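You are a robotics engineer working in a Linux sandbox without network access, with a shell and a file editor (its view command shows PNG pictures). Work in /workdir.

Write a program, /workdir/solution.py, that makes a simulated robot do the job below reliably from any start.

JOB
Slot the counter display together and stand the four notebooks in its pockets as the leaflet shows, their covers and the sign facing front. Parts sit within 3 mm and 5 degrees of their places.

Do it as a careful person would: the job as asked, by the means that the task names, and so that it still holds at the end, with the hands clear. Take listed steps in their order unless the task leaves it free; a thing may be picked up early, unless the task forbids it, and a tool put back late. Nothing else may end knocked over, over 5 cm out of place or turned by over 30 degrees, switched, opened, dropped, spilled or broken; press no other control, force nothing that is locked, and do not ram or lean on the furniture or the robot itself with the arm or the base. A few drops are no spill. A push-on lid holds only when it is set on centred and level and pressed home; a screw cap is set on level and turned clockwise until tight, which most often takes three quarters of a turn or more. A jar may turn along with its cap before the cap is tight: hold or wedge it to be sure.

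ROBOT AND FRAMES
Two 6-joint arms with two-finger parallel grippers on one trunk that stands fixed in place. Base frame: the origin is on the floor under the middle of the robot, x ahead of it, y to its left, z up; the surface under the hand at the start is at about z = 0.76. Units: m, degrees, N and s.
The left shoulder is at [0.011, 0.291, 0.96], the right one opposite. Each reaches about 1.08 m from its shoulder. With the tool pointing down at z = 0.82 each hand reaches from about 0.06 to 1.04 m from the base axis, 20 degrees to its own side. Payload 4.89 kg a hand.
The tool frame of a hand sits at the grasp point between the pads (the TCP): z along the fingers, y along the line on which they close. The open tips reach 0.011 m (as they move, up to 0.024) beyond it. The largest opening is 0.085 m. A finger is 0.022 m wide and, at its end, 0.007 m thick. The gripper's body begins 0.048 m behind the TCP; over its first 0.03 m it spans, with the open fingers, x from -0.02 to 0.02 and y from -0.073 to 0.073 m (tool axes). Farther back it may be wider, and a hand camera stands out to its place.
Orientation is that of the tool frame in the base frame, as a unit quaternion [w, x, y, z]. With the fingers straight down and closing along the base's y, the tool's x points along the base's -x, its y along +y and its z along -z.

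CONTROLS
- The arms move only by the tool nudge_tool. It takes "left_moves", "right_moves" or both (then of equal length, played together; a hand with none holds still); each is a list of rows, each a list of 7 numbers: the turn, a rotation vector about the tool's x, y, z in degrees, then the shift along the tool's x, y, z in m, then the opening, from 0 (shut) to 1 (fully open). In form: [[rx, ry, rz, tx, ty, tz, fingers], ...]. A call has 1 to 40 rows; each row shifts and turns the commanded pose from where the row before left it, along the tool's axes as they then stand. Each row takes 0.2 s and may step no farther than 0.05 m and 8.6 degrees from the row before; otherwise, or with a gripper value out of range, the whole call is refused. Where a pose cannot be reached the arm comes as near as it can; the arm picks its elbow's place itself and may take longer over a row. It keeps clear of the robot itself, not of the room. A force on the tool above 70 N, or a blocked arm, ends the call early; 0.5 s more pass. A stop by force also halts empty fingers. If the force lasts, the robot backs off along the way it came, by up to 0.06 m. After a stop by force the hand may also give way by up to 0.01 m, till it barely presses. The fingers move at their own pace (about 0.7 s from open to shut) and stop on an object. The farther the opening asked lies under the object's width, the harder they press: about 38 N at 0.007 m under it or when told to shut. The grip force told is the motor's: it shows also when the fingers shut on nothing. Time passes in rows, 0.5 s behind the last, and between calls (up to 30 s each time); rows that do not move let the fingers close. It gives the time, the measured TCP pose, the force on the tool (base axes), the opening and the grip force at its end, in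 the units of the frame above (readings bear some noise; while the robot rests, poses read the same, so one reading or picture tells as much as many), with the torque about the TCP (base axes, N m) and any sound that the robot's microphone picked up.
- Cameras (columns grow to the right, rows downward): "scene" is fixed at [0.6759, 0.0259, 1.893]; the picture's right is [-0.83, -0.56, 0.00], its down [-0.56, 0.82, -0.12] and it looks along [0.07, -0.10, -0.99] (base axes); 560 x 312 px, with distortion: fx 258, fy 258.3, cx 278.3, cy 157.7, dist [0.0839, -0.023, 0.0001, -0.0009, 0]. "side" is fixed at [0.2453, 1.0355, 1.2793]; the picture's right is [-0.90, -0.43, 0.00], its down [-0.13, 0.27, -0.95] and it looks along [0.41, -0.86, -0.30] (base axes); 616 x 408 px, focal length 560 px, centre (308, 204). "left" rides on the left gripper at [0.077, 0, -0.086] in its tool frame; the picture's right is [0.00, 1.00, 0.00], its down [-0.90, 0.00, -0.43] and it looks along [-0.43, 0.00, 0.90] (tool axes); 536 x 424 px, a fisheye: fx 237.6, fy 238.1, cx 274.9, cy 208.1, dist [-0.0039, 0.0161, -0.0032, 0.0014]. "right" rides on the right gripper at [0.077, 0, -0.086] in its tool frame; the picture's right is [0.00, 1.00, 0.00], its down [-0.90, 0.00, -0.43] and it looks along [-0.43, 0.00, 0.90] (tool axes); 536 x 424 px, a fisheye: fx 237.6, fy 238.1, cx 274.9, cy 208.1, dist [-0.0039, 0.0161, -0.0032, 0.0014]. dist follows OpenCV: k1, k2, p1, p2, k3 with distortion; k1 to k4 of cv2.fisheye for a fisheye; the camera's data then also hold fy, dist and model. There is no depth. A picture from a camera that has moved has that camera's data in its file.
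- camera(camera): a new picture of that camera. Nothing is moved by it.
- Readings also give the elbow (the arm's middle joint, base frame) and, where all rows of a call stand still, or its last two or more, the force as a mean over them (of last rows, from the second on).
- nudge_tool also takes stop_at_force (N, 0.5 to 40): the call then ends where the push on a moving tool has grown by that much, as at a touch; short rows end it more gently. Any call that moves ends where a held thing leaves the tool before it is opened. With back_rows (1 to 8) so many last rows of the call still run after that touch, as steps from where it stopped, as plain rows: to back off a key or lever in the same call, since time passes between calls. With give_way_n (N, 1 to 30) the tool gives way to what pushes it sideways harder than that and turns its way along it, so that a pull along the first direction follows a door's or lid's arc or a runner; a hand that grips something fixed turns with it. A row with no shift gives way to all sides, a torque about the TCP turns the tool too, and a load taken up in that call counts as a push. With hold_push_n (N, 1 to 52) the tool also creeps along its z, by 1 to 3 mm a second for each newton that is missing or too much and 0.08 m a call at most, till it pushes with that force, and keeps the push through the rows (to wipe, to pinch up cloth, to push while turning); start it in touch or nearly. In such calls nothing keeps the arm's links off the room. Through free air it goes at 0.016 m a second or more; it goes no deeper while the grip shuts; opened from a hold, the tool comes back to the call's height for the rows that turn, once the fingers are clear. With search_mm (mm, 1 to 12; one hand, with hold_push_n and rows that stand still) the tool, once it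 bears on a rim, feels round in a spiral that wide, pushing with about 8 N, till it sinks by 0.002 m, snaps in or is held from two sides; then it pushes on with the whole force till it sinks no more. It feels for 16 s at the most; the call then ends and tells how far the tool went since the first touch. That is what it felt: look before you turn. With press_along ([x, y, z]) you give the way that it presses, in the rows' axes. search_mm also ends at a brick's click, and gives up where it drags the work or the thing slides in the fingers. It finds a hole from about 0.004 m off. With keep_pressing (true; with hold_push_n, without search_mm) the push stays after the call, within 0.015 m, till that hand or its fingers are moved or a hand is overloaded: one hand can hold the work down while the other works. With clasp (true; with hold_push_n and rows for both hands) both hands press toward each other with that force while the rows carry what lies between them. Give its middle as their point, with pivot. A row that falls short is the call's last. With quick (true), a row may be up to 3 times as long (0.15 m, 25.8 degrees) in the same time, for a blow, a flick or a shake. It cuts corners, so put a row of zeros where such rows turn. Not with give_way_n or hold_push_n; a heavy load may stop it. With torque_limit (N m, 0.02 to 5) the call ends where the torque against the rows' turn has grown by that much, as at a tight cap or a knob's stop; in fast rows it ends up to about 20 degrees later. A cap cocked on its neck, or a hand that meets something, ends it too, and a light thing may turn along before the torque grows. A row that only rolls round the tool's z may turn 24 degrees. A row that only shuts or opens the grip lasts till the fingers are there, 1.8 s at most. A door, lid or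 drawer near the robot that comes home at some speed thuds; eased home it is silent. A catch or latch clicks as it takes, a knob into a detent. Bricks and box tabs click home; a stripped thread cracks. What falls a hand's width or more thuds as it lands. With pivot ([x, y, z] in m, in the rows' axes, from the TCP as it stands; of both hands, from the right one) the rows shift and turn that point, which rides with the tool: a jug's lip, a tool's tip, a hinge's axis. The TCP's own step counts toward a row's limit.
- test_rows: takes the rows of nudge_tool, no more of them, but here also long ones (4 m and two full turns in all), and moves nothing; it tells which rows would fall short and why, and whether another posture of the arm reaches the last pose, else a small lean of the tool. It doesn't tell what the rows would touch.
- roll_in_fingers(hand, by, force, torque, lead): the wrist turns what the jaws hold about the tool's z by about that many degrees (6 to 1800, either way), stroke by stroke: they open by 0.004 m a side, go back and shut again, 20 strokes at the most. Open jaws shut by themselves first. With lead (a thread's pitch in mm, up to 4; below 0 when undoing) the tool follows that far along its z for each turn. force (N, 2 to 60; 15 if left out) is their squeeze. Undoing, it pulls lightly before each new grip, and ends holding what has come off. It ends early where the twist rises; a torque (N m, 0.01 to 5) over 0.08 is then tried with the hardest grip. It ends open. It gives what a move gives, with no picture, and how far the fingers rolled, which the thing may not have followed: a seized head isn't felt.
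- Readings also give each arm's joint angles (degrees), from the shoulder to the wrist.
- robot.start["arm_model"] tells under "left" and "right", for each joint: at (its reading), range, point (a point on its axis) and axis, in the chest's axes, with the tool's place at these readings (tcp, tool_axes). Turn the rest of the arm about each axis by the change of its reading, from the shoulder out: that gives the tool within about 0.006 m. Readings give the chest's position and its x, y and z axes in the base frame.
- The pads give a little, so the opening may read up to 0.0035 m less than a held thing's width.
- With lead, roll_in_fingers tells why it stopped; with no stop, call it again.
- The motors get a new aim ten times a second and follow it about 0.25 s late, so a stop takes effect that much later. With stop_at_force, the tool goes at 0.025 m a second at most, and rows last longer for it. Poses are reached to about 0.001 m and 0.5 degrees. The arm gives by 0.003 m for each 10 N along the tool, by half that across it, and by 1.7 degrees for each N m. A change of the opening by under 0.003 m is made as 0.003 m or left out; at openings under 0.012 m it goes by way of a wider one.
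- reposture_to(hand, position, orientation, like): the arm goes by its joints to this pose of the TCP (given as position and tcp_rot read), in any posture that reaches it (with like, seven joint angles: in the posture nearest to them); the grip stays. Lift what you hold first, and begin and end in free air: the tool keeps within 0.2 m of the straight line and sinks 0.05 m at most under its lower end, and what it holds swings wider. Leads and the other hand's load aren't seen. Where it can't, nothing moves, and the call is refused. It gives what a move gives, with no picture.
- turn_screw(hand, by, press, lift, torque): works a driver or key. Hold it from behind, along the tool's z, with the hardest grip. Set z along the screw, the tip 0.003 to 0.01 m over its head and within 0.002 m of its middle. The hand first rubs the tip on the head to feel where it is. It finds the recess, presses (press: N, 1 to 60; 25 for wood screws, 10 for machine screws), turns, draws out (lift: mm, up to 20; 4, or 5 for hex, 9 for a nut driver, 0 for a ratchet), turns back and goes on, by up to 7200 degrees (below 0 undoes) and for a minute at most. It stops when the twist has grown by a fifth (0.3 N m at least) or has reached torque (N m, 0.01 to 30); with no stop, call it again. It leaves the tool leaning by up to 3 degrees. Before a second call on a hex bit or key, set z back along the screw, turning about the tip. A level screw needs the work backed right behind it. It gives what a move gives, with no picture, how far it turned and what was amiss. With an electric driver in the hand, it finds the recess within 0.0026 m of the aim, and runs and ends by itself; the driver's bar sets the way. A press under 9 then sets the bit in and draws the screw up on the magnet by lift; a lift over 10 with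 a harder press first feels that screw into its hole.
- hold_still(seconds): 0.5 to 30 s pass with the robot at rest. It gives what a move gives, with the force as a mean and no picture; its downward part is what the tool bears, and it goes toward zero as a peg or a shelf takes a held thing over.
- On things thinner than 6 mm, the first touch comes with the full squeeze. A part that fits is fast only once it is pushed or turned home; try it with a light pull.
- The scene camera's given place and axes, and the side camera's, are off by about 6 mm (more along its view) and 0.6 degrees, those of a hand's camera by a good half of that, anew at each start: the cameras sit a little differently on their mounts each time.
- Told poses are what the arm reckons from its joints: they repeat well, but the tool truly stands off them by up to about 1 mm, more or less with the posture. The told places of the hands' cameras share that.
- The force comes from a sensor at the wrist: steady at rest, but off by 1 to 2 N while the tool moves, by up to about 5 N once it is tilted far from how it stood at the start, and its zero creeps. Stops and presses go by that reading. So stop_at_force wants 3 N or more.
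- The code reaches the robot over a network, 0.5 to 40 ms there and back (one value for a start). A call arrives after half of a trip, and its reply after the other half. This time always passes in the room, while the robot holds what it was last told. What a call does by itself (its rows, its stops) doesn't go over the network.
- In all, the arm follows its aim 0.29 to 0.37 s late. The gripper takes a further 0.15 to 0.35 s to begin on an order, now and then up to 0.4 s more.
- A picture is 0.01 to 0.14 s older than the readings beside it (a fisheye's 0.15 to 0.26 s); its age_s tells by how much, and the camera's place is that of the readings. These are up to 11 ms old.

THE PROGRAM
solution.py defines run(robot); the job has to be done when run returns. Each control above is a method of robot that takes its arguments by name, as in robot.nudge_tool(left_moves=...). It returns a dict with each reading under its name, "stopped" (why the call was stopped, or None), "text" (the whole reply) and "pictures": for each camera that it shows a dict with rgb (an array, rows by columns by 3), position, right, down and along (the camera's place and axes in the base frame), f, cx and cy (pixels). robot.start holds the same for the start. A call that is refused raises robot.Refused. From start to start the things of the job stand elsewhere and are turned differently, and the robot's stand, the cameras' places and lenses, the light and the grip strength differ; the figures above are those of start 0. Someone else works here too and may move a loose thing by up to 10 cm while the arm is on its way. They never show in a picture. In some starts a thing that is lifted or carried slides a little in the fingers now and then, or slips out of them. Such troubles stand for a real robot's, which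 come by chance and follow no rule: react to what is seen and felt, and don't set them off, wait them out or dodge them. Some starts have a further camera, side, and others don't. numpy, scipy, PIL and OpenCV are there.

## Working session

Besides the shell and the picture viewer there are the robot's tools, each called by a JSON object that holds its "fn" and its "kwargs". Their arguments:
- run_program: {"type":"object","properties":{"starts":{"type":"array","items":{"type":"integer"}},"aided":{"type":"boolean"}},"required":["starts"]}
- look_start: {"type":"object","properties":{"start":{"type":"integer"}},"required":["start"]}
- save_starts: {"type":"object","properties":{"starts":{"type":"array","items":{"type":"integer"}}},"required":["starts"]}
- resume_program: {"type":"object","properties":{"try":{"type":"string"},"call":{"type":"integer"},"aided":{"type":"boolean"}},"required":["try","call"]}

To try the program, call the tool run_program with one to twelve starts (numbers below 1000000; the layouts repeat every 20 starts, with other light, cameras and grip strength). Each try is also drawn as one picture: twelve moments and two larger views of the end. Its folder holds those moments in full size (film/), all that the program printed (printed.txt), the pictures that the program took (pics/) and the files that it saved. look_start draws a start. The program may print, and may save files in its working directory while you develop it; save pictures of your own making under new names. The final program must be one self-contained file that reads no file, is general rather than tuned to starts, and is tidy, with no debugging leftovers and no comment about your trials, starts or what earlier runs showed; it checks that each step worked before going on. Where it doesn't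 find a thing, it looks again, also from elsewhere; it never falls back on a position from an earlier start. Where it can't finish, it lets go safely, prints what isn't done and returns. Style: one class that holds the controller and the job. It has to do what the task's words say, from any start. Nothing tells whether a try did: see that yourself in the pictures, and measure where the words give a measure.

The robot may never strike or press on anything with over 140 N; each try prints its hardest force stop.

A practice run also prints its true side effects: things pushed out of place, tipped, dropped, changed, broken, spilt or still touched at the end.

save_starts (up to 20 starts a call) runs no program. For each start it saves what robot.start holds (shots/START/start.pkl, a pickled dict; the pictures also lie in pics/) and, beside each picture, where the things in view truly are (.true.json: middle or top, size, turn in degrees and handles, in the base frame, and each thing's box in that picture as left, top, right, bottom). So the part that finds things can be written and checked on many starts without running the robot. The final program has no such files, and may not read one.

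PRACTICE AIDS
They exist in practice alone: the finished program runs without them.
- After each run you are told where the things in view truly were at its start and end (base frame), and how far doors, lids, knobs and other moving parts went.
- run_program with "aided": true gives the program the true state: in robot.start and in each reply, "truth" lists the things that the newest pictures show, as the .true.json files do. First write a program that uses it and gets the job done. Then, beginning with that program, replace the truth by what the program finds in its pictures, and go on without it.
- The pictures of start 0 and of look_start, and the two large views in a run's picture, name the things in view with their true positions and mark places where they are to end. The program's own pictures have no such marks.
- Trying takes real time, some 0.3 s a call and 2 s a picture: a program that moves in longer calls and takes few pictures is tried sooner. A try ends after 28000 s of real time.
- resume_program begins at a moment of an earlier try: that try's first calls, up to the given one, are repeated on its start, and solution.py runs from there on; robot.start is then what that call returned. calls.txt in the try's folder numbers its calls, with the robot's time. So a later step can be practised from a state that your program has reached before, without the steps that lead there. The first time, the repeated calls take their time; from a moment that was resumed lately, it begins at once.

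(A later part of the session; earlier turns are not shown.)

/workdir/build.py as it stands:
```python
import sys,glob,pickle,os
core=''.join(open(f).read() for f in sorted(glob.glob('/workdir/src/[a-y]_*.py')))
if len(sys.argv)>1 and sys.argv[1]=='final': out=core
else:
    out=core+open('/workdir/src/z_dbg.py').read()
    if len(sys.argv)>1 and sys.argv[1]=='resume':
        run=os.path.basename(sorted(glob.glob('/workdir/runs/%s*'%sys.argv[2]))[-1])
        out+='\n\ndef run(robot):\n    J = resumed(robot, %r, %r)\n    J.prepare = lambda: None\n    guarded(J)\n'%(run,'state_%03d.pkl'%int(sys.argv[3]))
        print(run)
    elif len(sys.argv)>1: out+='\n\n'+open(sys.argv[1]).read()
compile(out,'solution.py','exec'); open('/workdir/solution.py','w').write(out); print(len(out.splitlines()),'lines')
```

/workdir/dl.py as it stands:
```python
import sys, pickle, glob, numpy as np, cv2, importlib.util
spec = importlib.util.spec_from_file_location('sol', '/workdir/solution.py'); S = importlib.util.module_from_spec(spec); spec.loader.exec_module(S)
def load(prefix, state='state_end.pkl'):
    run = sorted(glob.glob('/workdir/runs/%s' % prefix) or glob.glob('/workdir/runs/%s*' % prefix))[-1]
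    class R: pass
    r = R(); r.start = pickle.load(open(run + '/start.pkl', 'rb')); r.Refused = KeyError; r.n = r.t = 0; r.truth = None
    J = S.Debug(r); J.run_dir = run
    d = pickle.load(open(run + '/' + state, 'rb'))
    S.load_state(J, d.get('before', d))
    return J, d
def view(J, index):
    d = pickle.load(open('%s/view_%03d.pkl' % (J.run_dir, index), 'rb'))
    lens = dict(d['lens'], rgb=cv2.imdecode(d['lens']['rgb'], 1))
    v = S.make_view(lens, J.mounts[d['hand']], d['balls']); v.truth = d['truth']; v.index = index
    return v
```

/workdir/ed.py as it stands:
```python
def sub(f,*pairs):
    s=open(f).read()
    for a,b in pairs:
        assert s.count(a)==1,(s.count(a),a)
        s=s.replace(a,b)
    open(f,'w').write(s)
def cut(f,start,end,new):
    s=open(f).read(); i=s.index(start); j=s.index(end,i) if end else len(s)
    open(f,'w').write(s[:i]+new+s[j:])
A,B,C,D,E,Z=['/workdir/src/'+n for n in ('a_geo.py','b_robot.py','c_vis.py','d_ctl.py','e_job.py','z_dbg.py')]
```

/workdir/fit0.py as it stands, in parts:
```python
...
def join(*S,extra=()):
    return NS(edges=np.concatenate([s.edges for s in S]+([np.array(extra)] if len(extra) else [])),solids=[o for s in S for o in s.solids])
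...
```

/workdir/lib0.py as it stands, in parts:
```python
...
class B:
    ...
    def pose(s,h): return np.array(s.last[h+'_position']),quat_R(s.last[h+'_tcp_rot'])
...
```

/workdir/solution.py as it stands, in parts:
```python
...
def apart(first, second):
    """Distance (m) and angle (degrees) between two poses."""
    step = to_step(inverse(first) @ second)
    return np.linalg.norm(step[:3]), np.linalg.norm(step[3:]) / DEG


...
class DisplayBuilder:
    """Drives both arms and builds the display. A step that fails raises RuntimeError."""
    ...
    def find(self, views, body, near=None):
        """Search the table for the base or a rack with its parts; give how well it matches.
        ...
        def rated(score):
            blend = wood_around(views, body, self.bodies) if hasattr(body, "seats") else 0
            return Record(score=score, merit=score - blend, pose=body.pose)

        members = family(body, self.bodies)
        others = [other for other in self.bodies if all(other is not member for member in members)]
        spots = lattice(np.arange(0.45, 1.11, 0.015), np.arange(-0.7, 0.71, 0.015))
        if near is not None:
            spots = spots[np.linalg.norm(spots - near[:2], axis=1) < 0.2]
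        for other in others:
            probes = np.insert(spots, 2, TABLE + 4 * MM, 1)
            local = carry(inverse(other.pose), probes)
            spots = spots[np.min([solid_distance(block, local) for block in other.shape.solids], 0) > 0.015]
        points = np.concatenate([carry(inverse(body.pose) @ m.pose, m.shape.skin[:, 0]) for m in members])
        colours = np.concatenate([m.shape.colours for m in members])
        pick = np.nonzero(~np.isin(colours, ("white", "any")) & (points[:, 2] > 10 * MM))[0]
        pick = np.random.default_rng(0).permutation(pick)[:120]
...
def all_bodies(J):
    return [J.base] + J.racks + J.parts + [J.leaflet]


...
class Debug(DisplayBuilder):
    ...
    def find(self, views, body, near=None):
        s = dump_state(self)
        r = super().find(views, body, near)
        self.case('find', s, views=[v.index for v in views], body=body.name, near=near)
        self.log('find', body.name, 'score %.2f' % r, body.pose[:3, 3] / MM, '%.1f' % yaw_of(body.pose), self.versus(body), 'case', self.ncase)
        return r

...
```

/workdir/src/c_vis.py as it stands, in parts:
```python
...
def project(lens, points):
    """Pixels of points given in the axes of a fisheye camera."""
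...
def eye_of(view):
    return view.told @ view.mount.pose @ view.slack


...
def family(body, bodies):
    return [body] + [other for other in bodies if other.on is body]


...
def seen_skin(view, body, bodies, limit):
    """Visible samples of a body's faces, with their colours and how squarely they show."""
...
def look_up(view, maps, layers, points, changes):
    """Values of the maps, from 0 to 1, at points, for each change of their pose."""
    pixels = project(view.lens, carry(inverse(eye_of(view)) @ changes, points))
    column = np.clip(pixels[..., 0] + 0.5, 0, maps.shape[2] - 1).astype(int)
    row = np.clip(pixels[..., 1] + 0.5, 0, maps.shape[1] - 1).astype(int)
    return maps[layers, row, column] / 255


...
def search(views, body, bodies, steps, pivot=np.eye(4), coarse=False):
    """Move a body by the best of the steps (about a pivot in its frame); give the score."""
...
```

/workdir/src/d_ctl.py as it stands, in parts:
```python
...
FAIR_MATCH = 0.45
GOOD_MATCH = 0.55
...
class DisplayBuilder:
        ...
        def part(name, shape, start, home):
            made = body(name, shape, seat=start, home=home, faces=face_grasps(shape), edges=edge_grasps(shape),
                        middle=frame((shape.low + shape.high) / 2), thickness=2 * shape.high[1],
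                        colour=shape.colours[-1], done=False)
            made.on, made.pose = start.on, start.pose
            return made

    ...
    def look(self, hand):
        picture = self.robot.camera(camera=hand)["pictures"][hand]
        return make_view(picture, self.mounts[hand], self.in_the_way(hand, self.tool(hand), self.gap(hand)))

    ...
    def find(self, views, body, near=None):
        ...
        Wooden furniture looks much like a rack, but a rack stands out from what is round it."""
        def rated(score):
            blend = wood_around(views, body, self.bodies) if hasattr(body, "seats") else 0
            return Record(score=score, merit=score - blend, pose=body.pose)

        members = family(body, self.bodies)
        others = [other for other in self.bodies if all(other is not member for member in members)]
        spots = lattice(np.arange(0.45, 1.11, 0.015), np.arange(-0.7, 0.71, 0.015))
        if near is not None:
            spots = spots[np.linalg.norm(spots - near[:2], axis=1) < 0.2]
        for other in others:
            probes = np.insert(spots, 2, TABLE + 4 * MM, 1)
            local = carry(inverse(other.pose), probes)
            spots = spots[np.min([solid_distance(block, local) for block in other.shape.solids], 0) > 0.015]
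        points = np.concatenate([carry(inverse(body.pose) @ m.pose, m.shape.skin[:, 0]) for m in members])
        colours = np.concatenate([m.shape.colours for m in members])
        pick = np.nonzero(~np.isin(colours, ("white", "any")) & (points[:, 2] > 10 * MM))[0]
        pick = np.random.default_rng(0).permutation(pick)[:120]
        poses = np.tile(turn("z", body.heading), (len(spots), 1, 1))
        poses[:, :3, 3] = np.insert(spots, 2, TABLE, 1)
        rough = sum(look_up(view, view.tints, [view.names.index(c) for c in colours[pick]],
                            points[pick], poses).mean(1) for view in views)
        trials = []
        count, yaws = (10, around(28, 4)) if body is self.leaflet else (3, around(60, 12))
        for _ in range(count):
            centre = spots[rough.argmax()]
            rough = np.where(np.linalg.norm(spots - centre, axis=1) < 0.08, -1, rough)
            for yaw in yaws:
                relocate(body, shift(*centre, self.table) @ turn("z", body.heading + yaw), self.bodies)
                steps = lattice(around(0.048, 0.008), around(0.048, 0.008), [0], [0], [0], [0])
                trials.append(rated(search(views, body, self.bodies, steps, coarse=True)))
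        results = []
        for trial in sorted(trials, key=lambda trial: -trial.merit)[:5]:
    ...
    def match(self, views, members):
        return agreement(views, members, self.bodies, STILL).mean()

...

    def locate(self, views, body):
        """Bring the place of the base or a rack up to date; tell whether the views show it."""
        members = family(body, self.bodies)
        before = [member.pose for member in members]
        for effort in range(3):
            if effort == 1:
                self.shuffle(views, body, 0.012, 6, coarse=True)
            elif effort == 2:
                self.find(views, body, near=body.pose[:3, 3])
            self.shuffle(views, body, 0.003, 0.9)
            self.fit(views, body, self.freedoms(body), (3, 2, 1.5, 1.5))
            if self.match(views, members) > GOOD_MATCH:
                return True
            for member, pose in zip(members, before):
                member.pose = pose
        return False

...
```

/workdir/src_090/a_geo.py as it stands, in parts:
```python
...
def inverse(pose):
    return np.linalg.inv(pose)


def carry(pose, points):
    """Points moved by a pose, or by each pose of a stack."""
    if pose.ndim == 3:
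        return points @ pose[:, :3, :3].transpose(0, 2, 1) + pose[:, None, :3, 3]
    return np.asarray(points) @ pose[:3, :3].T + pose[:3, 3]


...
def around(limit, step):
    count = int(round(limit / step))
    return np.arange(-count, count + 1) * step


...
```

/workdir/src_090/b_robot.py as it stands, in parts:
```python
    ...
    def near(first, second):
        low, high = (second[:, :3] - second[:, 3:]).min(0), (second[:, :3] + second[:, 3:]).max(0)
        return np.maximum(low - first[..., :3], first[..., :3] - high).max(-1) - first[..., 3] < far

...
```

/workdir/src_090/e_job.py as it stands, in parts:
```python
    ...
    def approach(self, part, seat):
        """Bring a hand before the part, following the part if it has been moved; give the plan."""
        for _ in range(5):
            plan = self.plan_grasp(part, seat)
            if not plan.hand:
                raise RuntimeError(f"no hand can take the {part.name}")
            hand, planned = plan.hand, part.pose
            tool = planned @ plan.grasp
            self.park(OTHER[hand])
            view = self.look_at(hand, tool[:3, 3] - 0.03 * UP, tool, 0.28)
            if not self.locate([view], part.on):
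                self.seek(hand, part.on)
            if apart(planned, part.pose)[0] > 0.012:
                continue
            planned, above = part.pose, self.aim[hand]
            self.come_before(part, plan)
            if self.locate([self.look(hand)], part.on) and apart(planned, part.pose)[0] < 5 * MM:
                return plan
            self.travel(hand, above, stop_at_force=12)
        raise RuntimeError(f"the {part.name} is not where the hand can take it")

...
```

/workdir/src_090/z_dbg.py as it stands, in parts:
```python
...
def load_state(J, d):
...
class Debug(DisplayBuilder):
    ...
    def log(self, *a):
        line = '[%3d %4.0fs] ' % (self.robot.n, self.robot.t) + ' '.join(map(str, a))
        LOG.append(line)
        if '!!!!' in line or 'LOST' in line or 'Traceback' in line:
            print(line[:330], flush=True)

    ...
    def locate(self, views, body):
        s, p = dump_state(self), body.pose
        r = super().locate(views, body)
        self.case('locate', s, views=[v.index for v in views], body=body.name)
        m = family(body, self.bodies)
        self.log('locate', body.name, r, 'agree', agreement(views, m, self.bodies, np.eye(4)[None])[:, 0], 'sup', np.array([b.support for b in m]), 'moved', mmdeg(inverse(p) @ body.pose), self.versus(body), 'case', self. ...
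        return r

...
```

```bash
cd /workdir && cat > t_fn.py <<'EOF'
from dl import *
import os, time
kind=sys.argv[1]; k=int(sys.argv[2])
if len(sys.argv)>3:
    src=open('/workdir/solution.py').read().replace('near[:2], axis=1) < 0.2]','near[:2], axis=1) < %s]'%sys.argv[3]); exec(compile(src,'s','exec'),vars(S))
fs=[f for f in sorted(glob.glob('runs/0[5-9]*/case_*_find.pkl'))]
seen=set(); todo=[]
for f in fs[::-1]:
    d=pickle.load(open(f,'rb'))
    if d['near'] is None or (d['body']=='leaflet')!=(kind=='leaflet'): continue
    n=f.split('/')[1].split('start')[1]
    if kind=='leaflet' and n in seen: continue
    seen.add(n); todo.append(f)
for f in todo[k::2]:
    try:
        J,d=load(f.split('/')[1],f.split('/')[2]); V=[view(J,i) for i in d['views']]
    except Exception as e: print(f,'skip',type(e).__name__); continue
    B=S.all_bodies(J); i=[b.name for b in B].index(d['body']); t=time.time()
    s=S.DisplayBuilder.find(J,V,B[i],d['near'])
    dist,ang=S.apart(B[i].pose,d['after']['bodies'][i]['pose'])
    print(f[5:],d['body'],'%.2f'%s,'vs before %.0f mm %.1f'%(dist*1000,ang),'from near %.0f'%(1000*np.linalg.norm(B[i].pose[:2,3]-d['near'][:2])),'DIFF' if dist>0.012 else '','%.0fs'%(time.time()-t),flush=True)
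EOF
(python3 t_fn.py racks 0 > /tmp/a0 & python3 t_fn.py racks 1 > /tmp/a1; wait); cat /tmp/a0 /tmp/a1 | tail -50; (python3 t_fn.py leaflet 0 0.35 > /tmp/b0 & python3 t_fn.py leaflet 1 0.35 > /tmp/b1; wait); cat /tmp/b0 /tmp/b1 | wc -l; grep -h -E "DIFF|skip" /tmp/b0 /tmp/b1; cat /tmp/b0 /tmp/b1 | sort -k11 -n | tail -8; grep -n "def leaflet_shape" -A16 src/*.py | cut -d- -f3-
```

```text
082_start310/case_029_find.pkl base 0.52 vs before 0 mm 0.0 from near 0  1s
081_start310/case_152_find.pkl cheek rack 0.54 vs before 0 mm 0.0 from near 59  1s
081_start310/case_142_find.pkl cheek rack 0.48 vs before 0 mm 0.0 from near 183  1s
081_start310/case_128_find.pkl cheek rack 0.47 vs before 0 mm 0.0 from near 183  1s
081_start310/case_114_find.pkl cheek rack 0.44 vs before 19 mm 61.0 from near 188 DIFF 1s
081_start310/case_100_find.pkl cheek rack 0.47 vs before 0 mm 0.0 from near 183  1s
081_start310/case_086_find.pkl cheek rack 0.35 vs before 186 mm 28.0 from near 185 DIFF 1s
060_start151/case_112_find.pkl cheek rack 0.55 vs before 193 mm 32.0 from near 1 DIFF 2s
060_start151/case_096_find.pkl cheek rack 0.49 vs before 0 mm 0.0 from near 190  2s
058_start147/case_126_find.pkl cheek rack 0.82 vs before 0 mm 0.0 from near 179  1s
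057_start141/case_073_find.pkl panel rack 0.43 vs before 0 mm 0.0 from near 1  2s
057_start141/case_037_find.pkl panel rack 0.76 vs before 0 mm 0.0 from near 49  1s
057_start140/case_063_find.pkl base 0.75 vs before 0 mm 0.0 from near 32  2s
057_start140/case_016_find.pkl cheek rack 0.77 vs before 0 mm 0.0 from near 86  1s
057_start138/case_037_find.pkl panel rack 0.78 vs before 0 mm 0.0 from near 47  1s
057_start138/case_014_find.pkl base 0.86 vs before 0 mm 0.0 from near 51  1s
081_start310/case_189_find.pkl panel rack 0.51 vs before 1 mm 1.0 from near 1  2s
081_start310/case_147_find.pkl cheek rack 0.59 vs before 0 mm 0.0 from near 182  1s
081_start310/case_135_find.pkl cheek rack 0.45 vs before 0 mm 0.0 from near 183  1s
081_start310/case_121_find.pkl cheek rack 0.39 vs before 188 mm 0.0 from near 188 DIFF 1s
081_start310/case_107_find.pkl cheek rack 0.48 vs before 27 mm 60.0 from near 186 DIFF 1s
081_start310/case_093_find.pkl cheek rack 0.48 vs before 190 mm 0.0 from near 189 DIFF 1s
081_start310/case_079_find.pkl notebook rack 0.54 vs before 0 mm 0.0 from near 0  2s
060_start151/case_104_find.pkl cheek rack 0.58 vs before 0 mm 0.0 from near 196  1s
060_start151/case_088_find.pkl cheek rack 0.45 vs before 14 mm 39.0 from near 181 DIFF 1s
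058_start147/case_121_find.pkl cheek rack 0.62 vs before 0 mm 0.0 from near 185  1s
057_start141/case_047_find.pkl notebook rack 0.74 vs before 0 mm 0.0 from near 41  1s
057_start141/case_025_find.pkl panel rack 0.73 vs before 1 mm 0.0 from near 84  1s
057_start140/case_042_find.pkl panel rack 0.78 vs before 0 mm 0.0 from near 77  1s
057_start138/case_053_find.pkl notebook rack 0.71 vs before 0 mm 0.0 from near 68  1s
057_start138/case_032_find.pkl panel rack 0.80 vs before 0 mm 0.0 from near 97  1s
Still running in the background as job /tmp/bash_jobs.1000/6514d12c7cb6 (pid 10107).
```

```bash
cd /workdir && for r in 081_start310 060_start151 058_start147 057_start138 057_start140 057_start141 082_start310; do echo $r; grep -h -A1 -E "\] find (cheek|panel|note|base)" runs/$r/log.txt | grep -v '^--' | tail -n +6 | sed -E 's/ +/ /g' | cut -c1-190; done
```

```text
081_start310
[405 1234s] find notebook rack score 0.54 [ 767.46 -377.66 759.16] -80.0 vs truth [-0.54 -1.66 -0.34] yaw 0.0 tilt 0 case 79
[405 1234s] locate notebook rack False agree [0.61 0.47] sup [0.47 0.79] moved [ 0. -0. 0.] [ 0. -0. -0.] vs truth [-0.2 -1.52 -0.71] yaw 0.3 tilt 0 case 80
[440 1417s] find cheek rack score 0.42 [ 716.66 -199.93 759.16] 13.0 vs truth [-3.34 0.07 -0.84] yaw -2.0 tilt 0 case 86
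[440 1417s] locate cheek rack False agree [0.41 0.44] sup [0.37] moved [0. 0. 0.] [0. 0. 0.] vs truth [-2.16 -0.66 -2.49] yaw -0.3 tilt 0 case 87
[477 1594s] find cheek rack score 0.42 [ 716.62 -199.8 759.16] 11.0 vs truth [-3.38 0.2 -0.84] yaw -4.0 tilt 0 case 93
[477 1594s] locate cheek rack False agree [0.42 0.42] sup [0.34] moved [0. 0. 0.] [ 0. -0. 0.] vs truth [-2.08 -0.9 -2.29] yaw -0.5 tilt 0 case 94
[510 1770s] find cheek rack score 0.47 [ 729.13 -383.88 759.16] 71.0 vs truth [ 9.13 -183.88 -0.84] yaw -34.0 tilt 0 case 100
[510 1770s] locate cheek rack False agree [0.42 0.43] sup [0.3] moved [0. 0. 0.] [ 0. -0. 0.] vs truth [-1.78 -0.8 -2.38] yaw -0.3 tilt 0 case 101
[545 1948s] find cheek rack score 0.46 [ 729.13 -383.88 759.16] 72.0 vs truth [ 9.13 -183.88 -0.84] yaw -33.0 tilt 0 case 107
[545 1948s] locate cheek rack False agree [0.41 0.42] sup [0.27] moved [ 0. -0. 0.] [-0. -0. -0.] vs truth [-1.57 -0.86 -2.43] yaw -0.4 tilt 0 case 108
[579 2125s] find cheek rack score 0.47 [ 729.13 -383.88 759.16] 70.0 vs truth [ 9.13 -183.88 -0.84] yaw -35.0 tilt 0 case 114
[579 2125s] locate cheek rack False agree [0.42 0.42] sup [0.24] moved [-0. 0. 0.] [ 0. 0. -0.] vs truth [-1.96 -0.91 -2.46] yaw -0.4 tilt 0 case 115
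[614 2304s] find cheek rack score 0.42 [ 715.37 -200.28 759.16] 12.0 vs truth [-4.63 -0.28 -0.84] yaw -3.0 tilt 0 case 121
[614 2304s] locate cheek rack False agree [0.42 0.41] sup [0.36] moved [ 0. -0. 0.] [-0. 0. 0.] vs truth [-1.47 -0.68 -2.59] yaw -0.3 tilt 0 case 122
[646 2480s] find cheek rack score 0.47 [ 729.13 -383.88 759.16] 70.0 vs truth [ 9.13 -183.88 -0.84] yaw -35.0 tilt 0 case 128
[646 2480s] locate cheek rack False agree [0.41 0.43] sup [0.26] moved [-0. 0. 0.] [ 0. -0. 0.] vs truth [-2.08 -1.03 -2.59] yaw -0.4 tilt 0 case 129
[684 2668s] find cheek rack score 0.45 [ 729.13 -383.88 759.16] 72.0 vs truth [ 9.13 -183.88 -0.84] yaw -33.0 tilt 0 case 135
[684 2668s] locate cheek rack False agree [0.42 0.41] sup [0.27] moved [0. 0. 0.] [-0. -0. 0.] vs truth [-1.86 -0.92 -2.25] yaw -0.2 tilt 0 case 136
[717 2845s] find cheek rack score 0.48 [ 729.13 -383.88 759.16] 72.0 vs truth [ 9.13 -183.88 -0.84] yaw -33.0 tilt 0 case 142
[717 2845s] locate cheek rack False agree [0.41 0.41] sup [0.25] moved [-0. 0. -0.] [ 0. -0. -0.] vs truth [-2.16 -0.83 -1.83] yaw -0.4 tilt 0 case 143
[727 2892s] find cheek rack score 0.59 [ 799.16 -363.91 759.16] -69.0 vs truth [ 79.16 -163.91 -0.84] yaw 6.0 tilt 0 case 147
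[727 2892s] locate cheek rack True agree [0.65 0.46] sup [0.34] moved [ 34.02 -177.84 1.15] [ 0.01 0.02 -84.09] vs truth [ 75.57 -164.37 -0.62] yaw 5.5 tilt 0 case 148
[749 3020s] find cheek rack score 0.54 [ 746.78 -397.83 759.16] -69.0 vs truth [ 26.78 -197.83 -0.84] yaw 6.0 tilt 0 case 152
[749 3020s] locate cheek rack True agree [0.79 0.35] sup [0.25] moved [ 13.66 -61.1 -0.17] [ 0. -0. 0.28] vs truth [ 23.12 -198.56 -0.8 ] yaw 5.8 tilt 0 case 153
[945 3892s] find panel rack score 0.52 [767.97 339.32 759.16] -60.0 vs truth [-1.03 -0.68 -0.84] yaw 1.0 tilt 0 case 189
[945 3892s] locate panel rack False agree [0.53 0.48] sup [0.49] moved [0. 0. 0.] [-0. -0. 0.] vs truth [-0.22 -0.24 -0.84] yaw 0.2 tilt 0 case 190
060_start151
[506 1795s] find cheek rack score 0.51 [ 769.81 -460.78 758.64] 20.0 case 88
[506 1795s] locate cheek rack False agree [0.28 0.32] sup [0.32] moved [ 0. -0. 0.] [-0. -0. -0.] case 89
[540 1977s] find cheek rack score 0.49 [ 768.26 -456.53 758.64] 12.0 case 96
[540 1977s] locate cheek rack False agree [0.52 0.36] sup [0.36] moved [0. 0. 0.] [-0. 0. -0.] case 97
[576 2160s] find cheek rack score 0.58 [ 756.31 -461.16 758.64] 6.0 case 104
[576 2160s] locate cheek rack False agree [0.52 0.35] sup [0.39] moved [ 0. -0. 0.] [ 0. 0. -0.] case 105
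[613 2347s] find cheek rack score 0.55 [ 769.37 -459.01 758.64] 12.0 case 112
[613 2347s] locate cheek rack False agree [0.66 0.44] sup [0.41] moved [-0. -0. 0.] [-0. 0. -0.] case 113
058_start147
[733 2411s] find cheek rack score 0.62 [ 632.74 -247.03 758.59] 72.0 case 121
[733 2411s] locate cheek rack True agree [0.86 0.32] sup [0.38] moved [-139.42 -116.37 1.63] [ 0. -0.04 57.06] case 122
[748 2470s] find cheek rack score 0.82 [734.13 -95.47 758.59] 15.0 vs truth [ 1.13 0.53 -1.41] yaw 0.0 tilt 0 case 126
[748 2470s] locate cheek rack True agree [0.93 0.71] sup [0.76] moved [172.51 -52.33 -1.12] [ -0.01 0. -57.19] vs truth [ 3. 0.89 -2.56] yaw 0.2 tilt 0 case 127
057_start138
[ 48 131s] find base score 0.86 [800.67 18.67 758.14] -0.0 vs truth [ 0.67 -1.33 -1.86] yaw 0.0 tilt 0 case 14
[ 48 131s] locate base True agree [0.94 0.79] sup [0.84] moved [-48.11 17.31 0.25] [ 0.11 0.1 -9.47] vs truth [ 0.22 -1.1 -1.73] yaw -0.1 tilt 0 case 15
[167 449s] find panel rack score 0.80 [690.36 335.52 758.14] -78.0 vs truth [ 0.36 -0.48 -1.86] yaw 0.0 tilt 0 case 32
[167 449s] locate panel rack True agree [0.92 0.79] sup [0.64 0.82 0.77 0.74] moved [-97.33 -10.47 0.45] [0.14 0.18 7.01] vs truth [ 0.19 0.24 -0.44] yaw -0.4 tilt 0 case 33
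[202 556s] find panel rack score 0.78 [690.05 336.82 758.14] -78.0 vs truth [ 0.05 0.82 -1.86] yaw 0.0 tilt 0 case 37
[202 556s] locate panel rack True agree [0.82 0.72] sup [0.76 0.76 0.71] moved [-38.1 -25.98 0.43] [-0.02 0. 0.12] vs truth [ 0.51 0.39 -0.93] yaw -0.5 tilt 0 case 38
[292 789s] find notebook rack score 0.71 [ 706.75 -383.51 758.14] -105.0 vs truth [-0.25 -0.51 -1.36] yaw 0.0 tilt 0 case 53
[292 789s] locate notebook rack True agree [0.79 0.64] sup [0.59 0.68 0.65 0.82] moved [10.64 67.25 -0.8 ] [ 0.12 -0.14 6.44] vs truth [-0.31 0.04 -2.05] yaw 0.4 tilt 0 case 54
057_start140
[ 65 168s] find cheek rack score 0.77 [ 829.76 -296.99 758.53] -16.0 vs truth [-2.24 1.01 -1.47] yaw 0.0 tilt 0 case 16
[ 65 168s] locate cheek rack True agree [0.92 0.61] sup [0.64 0.65 0.65] moved [-83.78 17.54 -0.65] [ 0.01 -0.01 1.82] vs truth [-1.76 0.2 -1.45] yaw -0.2 tilt 0 case 17
[220 666s] find panel rack score 0.78 [819.4 234.43 758.53] -62.0 vs truth [ 2.4 -0.57 -1.47] yaw 0.0 tilt 0 case 42
[220 666s] locate panel rack True agree [0.91 0.67] sup [0.65 0.76 0.75 0.85 0.74] moved [38.01 64.6 1.07] [0.05 0.1 5.24] vs truth [ 0.27 -0.02 0.09] yaw -0.4 tilt 0 case 43
[372 1093s] find base score 0.75 [850.26 -81.92 758.53] 0.0 vs truth [ 1.26 -0.92 -1.47] yaw 1.0 tilt 0 case 63
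[372 1093s] locate base True agree [0.83 0.72] sup [0.68 0.8 0.75 0.75 0.67 0.67 0.59 0.51] moved [30.2 7.39 1.41] [ 0.03 0. -5.26] vs truth [ 0.06 -0.15 0.2 ] yaw 0.2 tilt 0 case 64
057_start141
[137 349s] find panel rack score 0.71 [705.33 294. 758.67] -91.0 vs truth [ 0.33 -1. -1.33] yaw 0.0 tilt 0 case 25
[137 349s] locate panel rack True agree [0.88 0.66] sup [0.82 0.82 0.84 0.75 0.76] moved [-27.16 -79.37 -0.57] [-0.06 -0. 8.31] vs truth [-0.21 -0.61 -0.55] yaw -0.2 tilt 0 case 26
[218 587s] find panel rack score 0.76 [704.11 294.04 758.67] -91.0 vs truth [-0.89 -0.96 -1.33] yaw 0.0 tilt 0 case 37
[218 587s] locate panel rack True agree [0.93 0.67] sup [0.77 0.86] moved [-29.5 41.21 -1.15] [ 0.37 -0.02 -4.58] vs truth [ 0.56 -0.83 -1.68] yaw -0.3 tilt 0 case 38
[271 722s] find notebook rack score 0.74 [ 808.68 -426.79 758.67] -107.0 vs truth [-2.32 -0.79 -0.83] yaw -0.0 tilt 0 case 47
[271 722s] locate notebook rack True agree [0.75 0.74] sup [0.72 0.78 0.63 0.77 0.79] moved [-6.46 40.78 -0.02] [ 0.03 0.02 -4.66] vs truth [-2.04 -1.59 -0.17] yaw -0.2 tilt 0 case 48
[417 1093s] find panel rack score 0.43 [705. 294. 758.67] -91.0 vs truth [ 0. -1. -1.33] yaw 0.0 tilt 0 case 73
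[417 1093s] locate panel rack False agree [0.37 0.48] sup [0.54] moved [ 0. 0. -0.] [-0. -0. 0.] vs truth [ 0.44 -0.55 -0.61] yaw -0.3 tilt 0 case 74
082_start310
```

```bash
cat /tmp/bash_jobs.1000/6514d12c7cb6/stdout | tail -40
```

```text
081_start310/case_189_find.pkl panel rack 0.51 vs before 1 mm 1.0 from near 1  2s
081_start310/case_147_find.pkl cheek rack 0.59 vs before 0 mm 0.0 from near 182  1s
081_start310/case_135_find.pkl cheek rack 0.45 vs before 0 mm 0.0 from near 183  1s
081_start310/case_121_find.pkl cheek rack 0.39 vs before 188 mm 0.0 from near 188 DIFF 1s
081_start310/case_107_find.pkl cheek rack 0.48 vs before 27 mm 60.0 from near 186 DIFF 1s
081_start310/case_093_find.pkl cheek rack 0.48 vs before 190 mm 0.0 from near 189 DIFF 1s
081_start310/case_079_find.pkl notebook rack 0.54 vs before 0 mm 0.0 from near 0  2s
060_start151/case_104_find.pkl cheek rack 0.58 vs before 0 mm 0.0 from near 196  1s
060_start151/case_088_find.pkl cheek rack 0.45 vs before 14 mm 39.0 from near 181 DIFF 1s
058_start147/case_121_find.pkl cheek rack 0.62 vs before 0 mm 0.0 from near 185  1s
057_start141/case_047_find.pkl notebook rack 0.74 vs before 0 mm 0.0 from near 41  1s
057_start141/case_025_find.pkl panel rack 0.73 vs before 1 mm 0.0 from near 84  1s
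057_start140/case_042_find.pkl panel rack 0.78 vs before 0 mm 0.0 from near 77  1s
057_start138/case_053_find.pkl notebook rack 0.71 vs before 0 mm 0.0 from near 68  1s
057_start138/case_032_find.pkl panel rack 0.80 vs before 0 mm 0.0 from near 97  1s
66
079_start112/case_010_find.pkl leaflet 0.70 vs before 0 mm 0.0 from near 126  17s
089_start332/case_010_find.pkl leaflet 0.76 vs before 0 mm 0.0 from near 127  19s
083_start312/case_010_find.pkl leaflet 0.78 vs before 0 mm 0.0 from near 128  20s
060_start152/case_010_find.pkl leaflet 0.67 vs before 0 mm 0.0 from near 129  17s
058_start142/case_010_find.pkl leaflet 0.66 vs before 1 mm 0.0 from near 186  18s
080_start302/case_010_find.pkl leaflet 0.72 vs before 0 mm 0.0 from near 186  21s
079_start202/case_010_find.pkl leaflet 0.72 vs before 0 mm 0.0 from near 187  16s
088_start322/case_010_find.pkl leaflet 0.74 vs before 0 mm 0.0 from near 187  19s
src/a_geo.py:279:def leaflet_shape():
    """The leaning leaflet on its foot; only its face is looked for."""
    shape = prism([(0, 0), (200, 0), (156, 268), (152, 270), (0, 6)], -210, 210, "cream")
    face = np.array([-0.866, 0.0, 0.5])
    shape.edges = shape.edges[(shape.edges[:, 2:] @ face).max(1) > 0.99]
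    on_face = np.nonzero(shape.skin[:, 1] @ face > 0.99)[0][::3]
    shape.skin, shape.colours = shape.skin[on_face], shape.colours[on_face]
    return shape


def rack_shape(half_width, half_length, height, seats, half_gap):
    """A wooden floor with blocks between the seats."""
    walls = [seats[0] - 15] + [y + s * half_gap for y in seats for s in (-1, 1)] + [seats[-1] + 15]
    floor = box((-half_width, half_width), (-half_length, half_length), (0, RACK_FLOOR), "wood")
    return joined(floor, *[box((-half_width, half_width), ends, (RACK_FLOOR, height), "wood")
                           for ends in zip(walls[::2], walls[1::2])])
```

```bash
cd /workdir && cat > e18.py <<'EOF'
from ed import *
sub(D,
('''        if near is not None:
            spots = spots[np.linalg.norm(spots - near[:2], axis=1) < 0.2]
''','''        reach, count, yaws = (0.35, 10, around(28, 4)) if body is self.leaflet else (0.2, 3, around(60, 12))
        if near is not None:
            spots = spots[np.linalg.norm(spots - near[:2], axis=1) < reach]
'''),
('''        count, yaws = (10, around(28, 4)) if body is self.leaflet else (3, around(60, 12))
        for _ in range(count):''','''        for _ in range(count):'''),
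('''        """Bring the place of the base or a rack up to date; tell whether the views show it."""
''','''        """Bring the place of the base or a rack up to date; tell whether the views show it.

        A wholly new place has to be borne out by the edges."""
'''),
('''            if self.match(views, members) > GOOD_MATCH:
                return True
            for member''','''            borne_out = effort < 2 or max(member.support for member in members) > FAIR_MATCH
            if borne_out and self.match(views, members) > GOOD_MATCH:
                return True
            for member'''))
EOF
python3 e18.py && python3 build.py && cat > t_marg.py <<'EOF'
import glob,re,numpy as np,collections
L=[(d.split('/')[1],l) for d in sorted(glob.glob('runs/08[0-9]*/log.txt')) for l in open(d)]
kinds=collections.Counter(l.split(']',1)[1].split()[0] for _,l in L if ']' in l and l.split(']',1)[1].split())
print(kinds)
for k in ('calibrate','calibrated','fit_hold','hold','seated','press','measure'):
    for r,l in L:
        if ('] '+k) in l or (']   '+k) in l: print(r,re.sub(' +',' ',l)[:260].strip()); break
EOF
python3 t_marg.py
```

```text
2862 lines
Counter({'locate': 1779, 'send': 1472, 'seated': 1327, 'lower': 1164, 'hold': 1139, 'way': 720, '===': 572, 'grip': 523, 'press': 514, 'final': 484, 'before': 473, '!!!': 437, 'pushed': 360, 'find': 224, '###': 181, 'left': 157, 'touch_down': 157, 'calibrate': 84, 'END': 44, 'sight': 15, 'take': 12, 'draw_out': 9, 'arc': 8})
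080_start130 [ 21 46s] calibrate left [-2.25 -1.41 1.63] [ 0.18 -0. 0.14] base [799.48 19.8 759.62] sup 0.90 case 5
080_start130 [ 50 128s] hold left cheek vs seat [-0.75 0.05 59.42] [-0.01 -0.01 0.3 ] | in hand [-0.39 0.31 -1.23] [-0.07 0.1 -0.12] | holder [ 0.03 0.08 -0.26] [-0.02 0.04 -0.01] sup 0.81 0.86 case 14
080_start130 [ 68 176s] seated left cheek True [0.81 0.3 0.39] [0.06 0.35 0.12] sup 0.69 vs truth [ 0.77 0.03 -2.04] yaw 0.1 tilt 1 case 18
080_start130 [ 64 169s] press [ 0. 0. -9.] [-2.09] right -2.1 d [-0.17 0.81] F [-0.9 -0.3 7.6]
```

```bash
cd /workdir && cat > t_marg.py <<'EOF'
import glob,re,numpy as np,collections
L=[(d.split('/')[1],re.sub(' +',' ',l)) for d in sorted(glob.glob('runs/08[0-9]*/log.txt')) for l in open(d)]
def low(name,pat,n=8):
    v=sorted((float(m[1]) if len(m.groups())==1 else np.mean([float(x) for x in m.groups()]),r[-3:],l.split(']')[0][1:].split()[0]) for r,l in L if (m:=re.search(pat,l)))
    print(name,len(v),'median %.2f'%v[len(v)//2][0],' '.join('%.2f(%s@%s)'%x for x in v[:n]))
low('calibrate >0.5',r'calibrate .* sup ([\d.]+)')
for b in ('base','cheek rack','panel rack','notebook rack','leaflet'): low('locate %s >0.55'%b,r'locate %s \w+ agree \[([\d.]+) ([\d.]+)'%b,14 if b=='cheek rack' else 8)
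for p in ('cheek','panel','notebook','sign'): low('hold %s >0.52'%p,r'hold [a-z]* ?%s .* sup ([\d.]+)'%p)
for p in ('cheek','notebook'): low('seated %s >0.5'%p,r'seated [a-z]* ?%s .* sup ([\d.]+)'%p)
print(collections.Counter(re.sub(r'(left|right|middle|low|medium|tall|red|green|purple|orange) ','',l.split('!!!!')[1])[:70].strip() for r,l in L if '!!!!' in l).most_common(20))
EOF
python3 t_marg.py
```

```text
calibrate >0.5 84 median 0.91 0.76(300@21) 0.80(303@37) 0.80(317@32) 0.80(329@19) 0.84(323@20) 0.85(304@34) 0.85(331@21) 0.86(307@36)
locate base >0.55 529 median 0.78 0.52(310@1044) 0.59(310@1295) 0.60(310@1175) 0.64(310@1338) 0.67(310@945) 0.70(310@1114) 0.70(317@472) 0.70(320@449)
locate cheek rack >0.55 326 median 0.77 0.41(310@717) 0.41(310@545) 0.41(310@614) 0.41(310@684) 0.42(310@477) 0.42(310@579) 0.42(310@646) 0.42(310@440) 0.42(310@510) 0.56(310@727) 0.57(310@749) 0.57(310@697) 0.57(310@763) 0.61(310@789)
locate panel rack >0.55 465 median 0.82 0.51(310@945) 0.68(317@219) 0.71(303@234) 0.72(337@33) 0.72(315@281) 0.72(329@201) 0.73(317@32) 0.74(300@219)
locate notebook rack >0.55 417 median 0.76 0.54(310@405) 0.60(304@317) 0.60(301@321) 0.60(317@309) 0.60(324@321) 0.61(334@320) 0.64(304@314) 0.65(313@324)
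locate leaflet >0.55 42 median 0.75 0.66(319@35) 0.69(136@33) 0.69(325@33) 0.70(302@38) 0.70(317@32) 0.70(318@32) 0.71(304@34) 0.71(310@35)
hold cheek >0.52 263 median 0.80 0.31(314@137) 0.32(314@142) 0.32(314@158) 0.33(314@147) 0.34(314@152) 0.36(314@126) 0.36(314@131) 0.61(149@122)
hold panel >0.52 273 median 0.82 0.65(303@209) 0.66(316@164) 0.66(322@200) 0.68(303@206) 0.69(301@195) 0.70(303@165) 0.70(303@274) 0.71(307@198)
hold notebook >0.52 400 median 0.79 0.48(328@455) 0.56(317@350) 0.57(319@397) 0.59(300@322) 0.59(328@452) 0.61(328@436) 0.62(300@263) 0.62(300@266)
hold sign >0.52 203 median 0.84 0.55(322@427) 0.63(300@384) 0.63(317@233) 0.65(300@381) 0.66(317@227) 0.66(322@424) 0.66(329@426) 0.67(317@230)
seated cheek >0.5 128 median 0.70 0.44(314@154) 0.49(337@66) 0.51(303@72) 0.54(317@98) 0.55(331@109) 0.56(303@143) 0.56(317@131) 0.57(314@156)
seated notebook >0.5 1159 median 0.76 0.43(310@1019) 0.52(319@526) 0.53(311@334) 0.53(317@489) 0.53(330@307) 0.54(317@547) 0.54(319@596) 0.56(317@511)
[]
```

```bash
cd /workdir && python3 - <<'EOF'
import glob,re,numpy as np
rows=[]
for d in sorted(glob.glob('runs/0[3-8][0-9]*/log.txt')):
    L=[re.sub(' +',' ',l) for l in open(d)]
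    for i,l in enumerate(L):
        m=re.search(r'locate (\w+) rack (\w+) agree \[([\d.]+) ([\d.]+) ?\] sup \[(.*?)\].*case (\d+)',l)
        if m:
            nxt=[x for x in L[i+1:i+5] if 'send' not in x][:1]
            close=bool(nxt) and '] grip' in nxt[0]
            far=bool(nxt) and 'locate '+m[1] in nxt[0]
            if close or far: rows.append(((float(m[3])+float(m[4]))/2,d.split('/')[1],m[1],'close' if close else 'far',m[3],m[4],m[5],m[6]))
rows.sort()
print(len(rows))
for r in rows[:30]: print('%.2f'%r[0],*r[1:])
EOF
```

```text
2199
0.60 081_start304 notebook close 0.57 0.63 0.55 0.75 0.86 0.65 62
0.60 080_start301 notebook close 0.54 0.67 0.55 0.75 0.71 0.58 62
0.60 083_start317 notebook close 0.59 0.62 0.44 0.61 0.71 0.61 60
0.60 088_start324 notebook close 0.54 0.67 0.64 0.82 0.85 0.75 62
0.61 056_start134 notebook close 0.59 0.63 0.47 0.59 0.79 0.58 47
0.61 058_start144 notebook close 0.57 0.65 0.57 0.79 0.83 0.74 69
0.61 046_start124 notebook close 0.56 0.67 0.6 0.8 0.85 0.71 53
0.61 089_start334 notebook close 0.55 0.68 0.55 0.7 0.77 0.64 59
0.62 057_start141 notebook close 0.53 0.71 0.68 0.78 0.72 0.71 55
0.62 079_start124 notebook close 0.57 0.68 0.68 0.83 0.86 0.77 65
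0.63 046_start114 notebook close 0.59 0.67 0.53 0.69 0.77 0.77 50
0.64 081_start304 notebook far 0.67 0.6 0.55 0.67 0.68 0.69 61
0.64 056_start134 notebook far 0.63 0.65 0.57 0.71 0.74 0.55 46
0.65 083_start313 notebook close 0.59 0.7 0.51 0.74 0.87 0.68 63
0.65 085_start314 notebook close 0.58 0.71 0.6 0.73 0.77 0.67 46
0.65 087_start321 notebook close 0.57 0.73 0.67 0.8 0.71 0.67 63
0.65 030_start42 notebook close 0.64 0.66 0.65 0.7 0.79 0.65 126
0.65 043_start109 notebook close 0.68 0.62 0.51 0.66 0.69 0.57 47
0.65 046_start113 notebook close 0.62 0.68 0.51 0.65 0.85 0.63 47
0.65 056_start131 notebook close 0.66 0.64 0.5 0.7 0.59 0.62 47
0.65 080_start302 notebook close 0.64 0.66 0.64 0.74 0.8 0.73 59
0.65 081_start307 notebook close 0.64 0.66 0.5 0.64 0.81 0.63 62
0.66 046_start118 notebook close 0.66 0.65 0.53 0.7 0.88 0.79 56
0.66 056_start133 notebook far 0.66 0.65 0.63 0.57 0.84 0.7  47
0.66 079_start203 notebook close 0.67 0.64 0.49 0.6 0.59 0.72 65
0.66 088_start324 notebook far 0.67 0.64 0.67 0.78 0.79 0.74 61
0.66 089_start333 notebook close 0.61 0.7 0.54 0.69 0.78 0.75 60
0.66 089_start334 notebook far 0.6 0.71 0.67 0.81 0.83 0.74 58
0.66 046_start117 notebook close 0.63 0.69 0.54 0.75 0.76 0.72 59
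0.66 056_start137 notebook close 0.62 0.7 0.55 0.72 0.77 0.79 49
```

```bash
cd /workdir && cat > t_lc.py <<'EOF'
from dl import *
ims=[]
for run,c in [a.split(':') for a in sys.argv[1:]]:
    J,d=load(run,'case_%03d_locate.pkl'%int(c)); S.load_state(J,d['after']); v=view(J,d['views'][0])
    b=next(b for b in S.all_bodies(J) if b.name==d['body']); im=cv2.resize(v.lens['rgb'][...,::-1],None,fx=1.4,fy=1.4)
    for m in S.family(b,J.bodies):
        p,col,w=S.seen_skin(v,m,J.bodies,200); t=S.look_up(v,v.tints,np.array([v.names.index(x) for x in col],int),p,S.STILL)[0]
        print(run,m.name,' '.join('%s %.2f w%.0f'%(k,np.average(t[col==k],weights=w[col==k]),w[col==k].sum()) for k in set(col)))
        for q,x in zip(S.project(v.lens,S.carry(S.inverse(S.eye_of(v)),p)),t):
            if x<0.5: cv2.circle(im,tuple((q*1.4).astype(int)),1,(255,255,0),-1)
    ims.append(im)
cv2.imwrite('/tmp/v.png',np.vstack([np.hstack(ims[i:i+2]) for i in range(0,len(ims),2)]))
EOF
python3 t_lc.py 081_start304:62 080_start301:62 083_start317:60 088_start324:62
```

```text
081_start304 notebook rack wood 0.70 w488
081_start304 red notebook white 0.86 w24 any 0.50 w1
081_start304 purple notebook white 0.97 w21 purple 0.00 w99 any 0.50 w15
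081_start304 orange notebook white 0.44 w21 any 0.50 w13 orange 0.42 w87
080_start301 notebook rack wood 0.58 w424
080_start301 red notebook white 0.96 w19 any 0.50 w1
080_start301 purple notebook white 0.99 w16 purple 0.00 w90 any 0.50 w11
080_start301 orange notebook white 0.90 w16 any 0.50 w12 orange 0.76 w90
083_start317 notebook rack wood 0.69 w446
083_start317 red notebook white 0.94 w22 any 0.50 w1
083_start317 purple notebook white 0.98 w19 purple 0.00 w93 any 0.50 w15
083_start317 orange notebook white 0.85 w19 any 0.50 w14 orange 0.58 w88
088_start324 notebook rack wood 0.63 w498
088_start324 red notebook white 0.93 w24 any 0.50 w1
088_start324 purple notebook white 0.97 w21 purple 0.00 w96 any 0.50 w14
088_start324 orange notebook white 0.78 w21 any 0.50 w13 orange 0.42 w88
```

View /tmp/v.png

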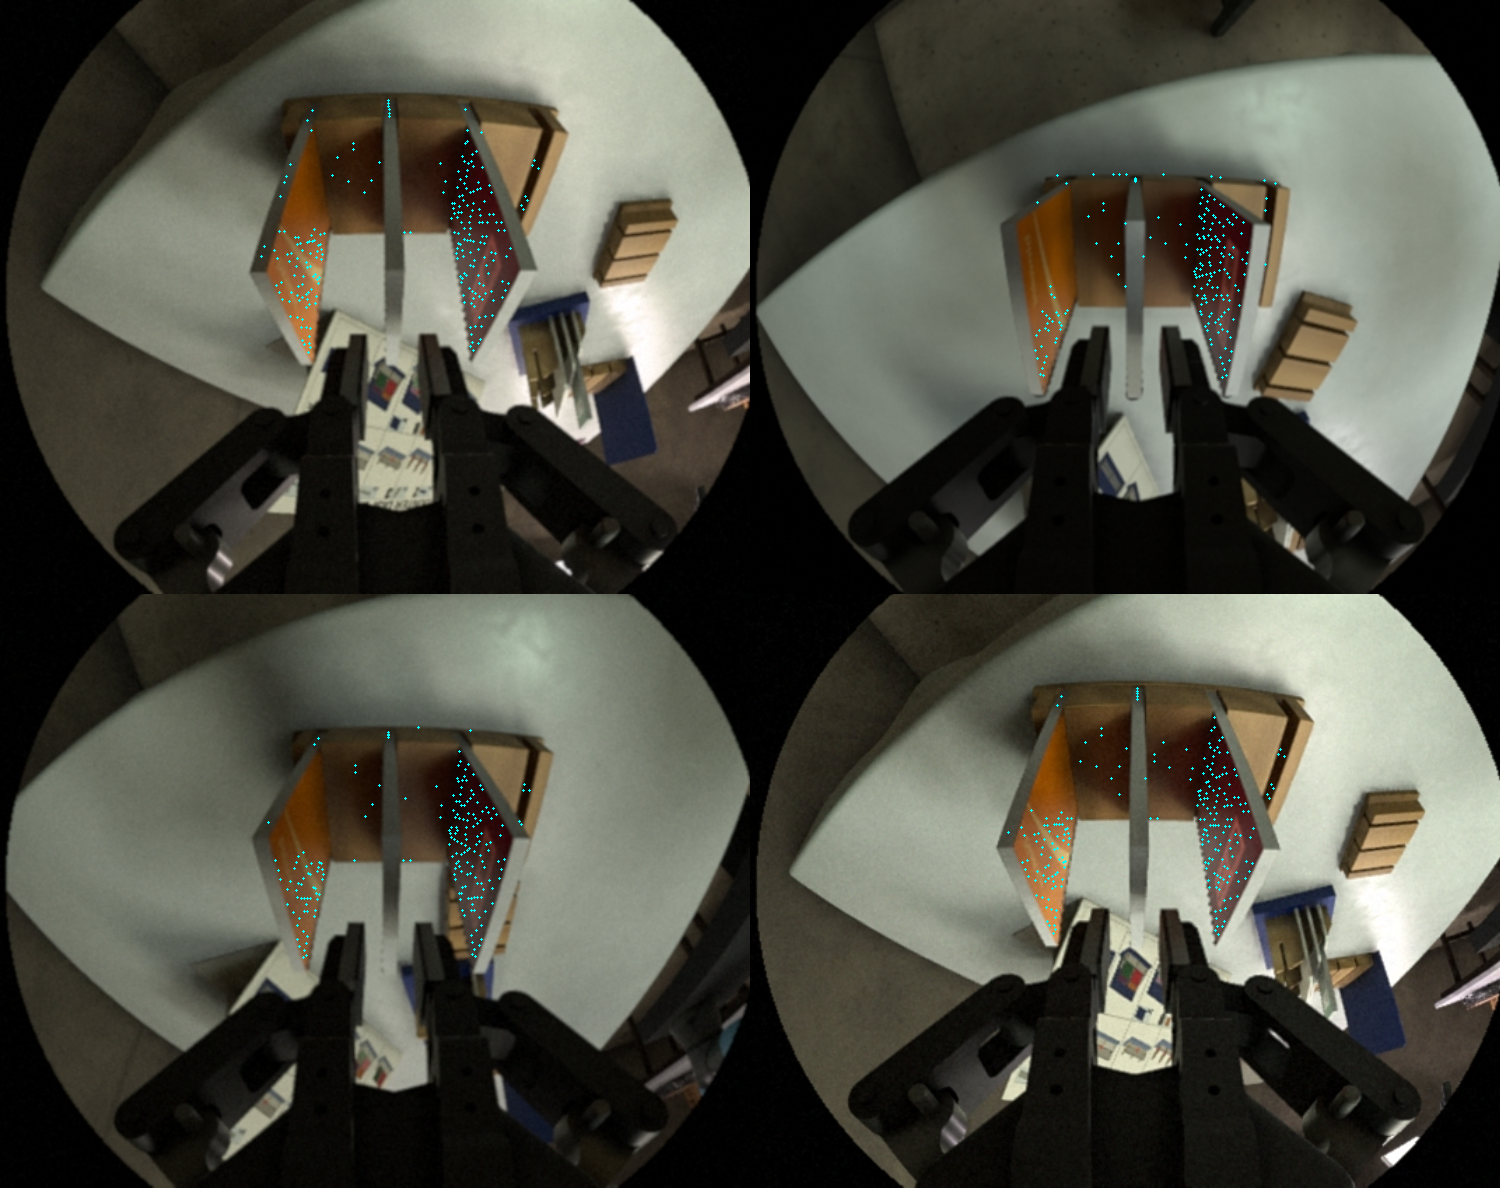

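```bash
cd /workdir && cat > e19.py <<'EOF'
from ed import *
sub(D,
('''    def locate(self, views, body):''','''    def locate(self, views, body, least=GOOD_MATCH):'''),
('''            if borne_out and self.match(views, members) > GOOD_MATCH:''','''            if borne_out and self.match(views, members) > least:'''))
sub(E,
('''        """Bring a hand before the part, following the part if it has been moved; give the plan."""
        for _ in range(5):
''','''        """Bring a hand before the part, following the part if it has been moved; give the plan.

        Parts tint each other in the close look, so less is asked of it each time."""
        for least in np.linspace(GOOD_MATCH, FAIR_MATCH, 5):
'''),
('''self.locate([self.look(hand)], part.on) and''','''self.locate([self.look(hand)], part.on, least) and'''))
sub(Z,
('''    def locate(self, views, body):''','''    def locate(self, views, body, *more):'''),
('''super().locate(views, body)''','''super().locate(views, body, *more)'''))
EOF
python3 e19.py && python3 build.py && python3 - <<'EOF'
import glob,re,numpy as np,collections
# how often does each check need more than one view, in plain runs
rows=collections.defaultdict(list)
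for d in sorted(glob.glob('/workdir/runs/0[4-8][0-9]*/log.txt')):
    for l in open(d):
        l=re.sub(' +',' ',l)
        m=re.search(r'seated (\w+ cheek|sign) (\w+) \[(.*?)\] \[(.*?)\] sup ([\d.]+)',l)
        if m: rows[d.split('/')[-2],m[1]].append((m[2],float(m[5]),m[3],m[4]))
print(len(rows))
for k,v in rows.items():
    if v[0][0]=='False' or v[0][1]<0.53: print(k,v[:4])
EOF
```

```text
2864 lines
227
('080_start303', 'left cheek') [('True', 0.51, '0.16 0.26 0.11', '-0.02 0.02 -0.28')]
('085_start314', 'middle cheek') [('False', 0.44, '0. 0. 0.', ' 0. 0. -0.'), ('True', 0.57, ' 0.7 -1.34 0.26', '-0.39 0.16 1.7 ')]
('089_start337', 'left cheek') [('False', 0.49, ' 0. 0. -0.', '-0. 0. -0.'), ('True', 0.58, '1.15 0.47 0.38', '-0.1 0.44 -0.27')]
```

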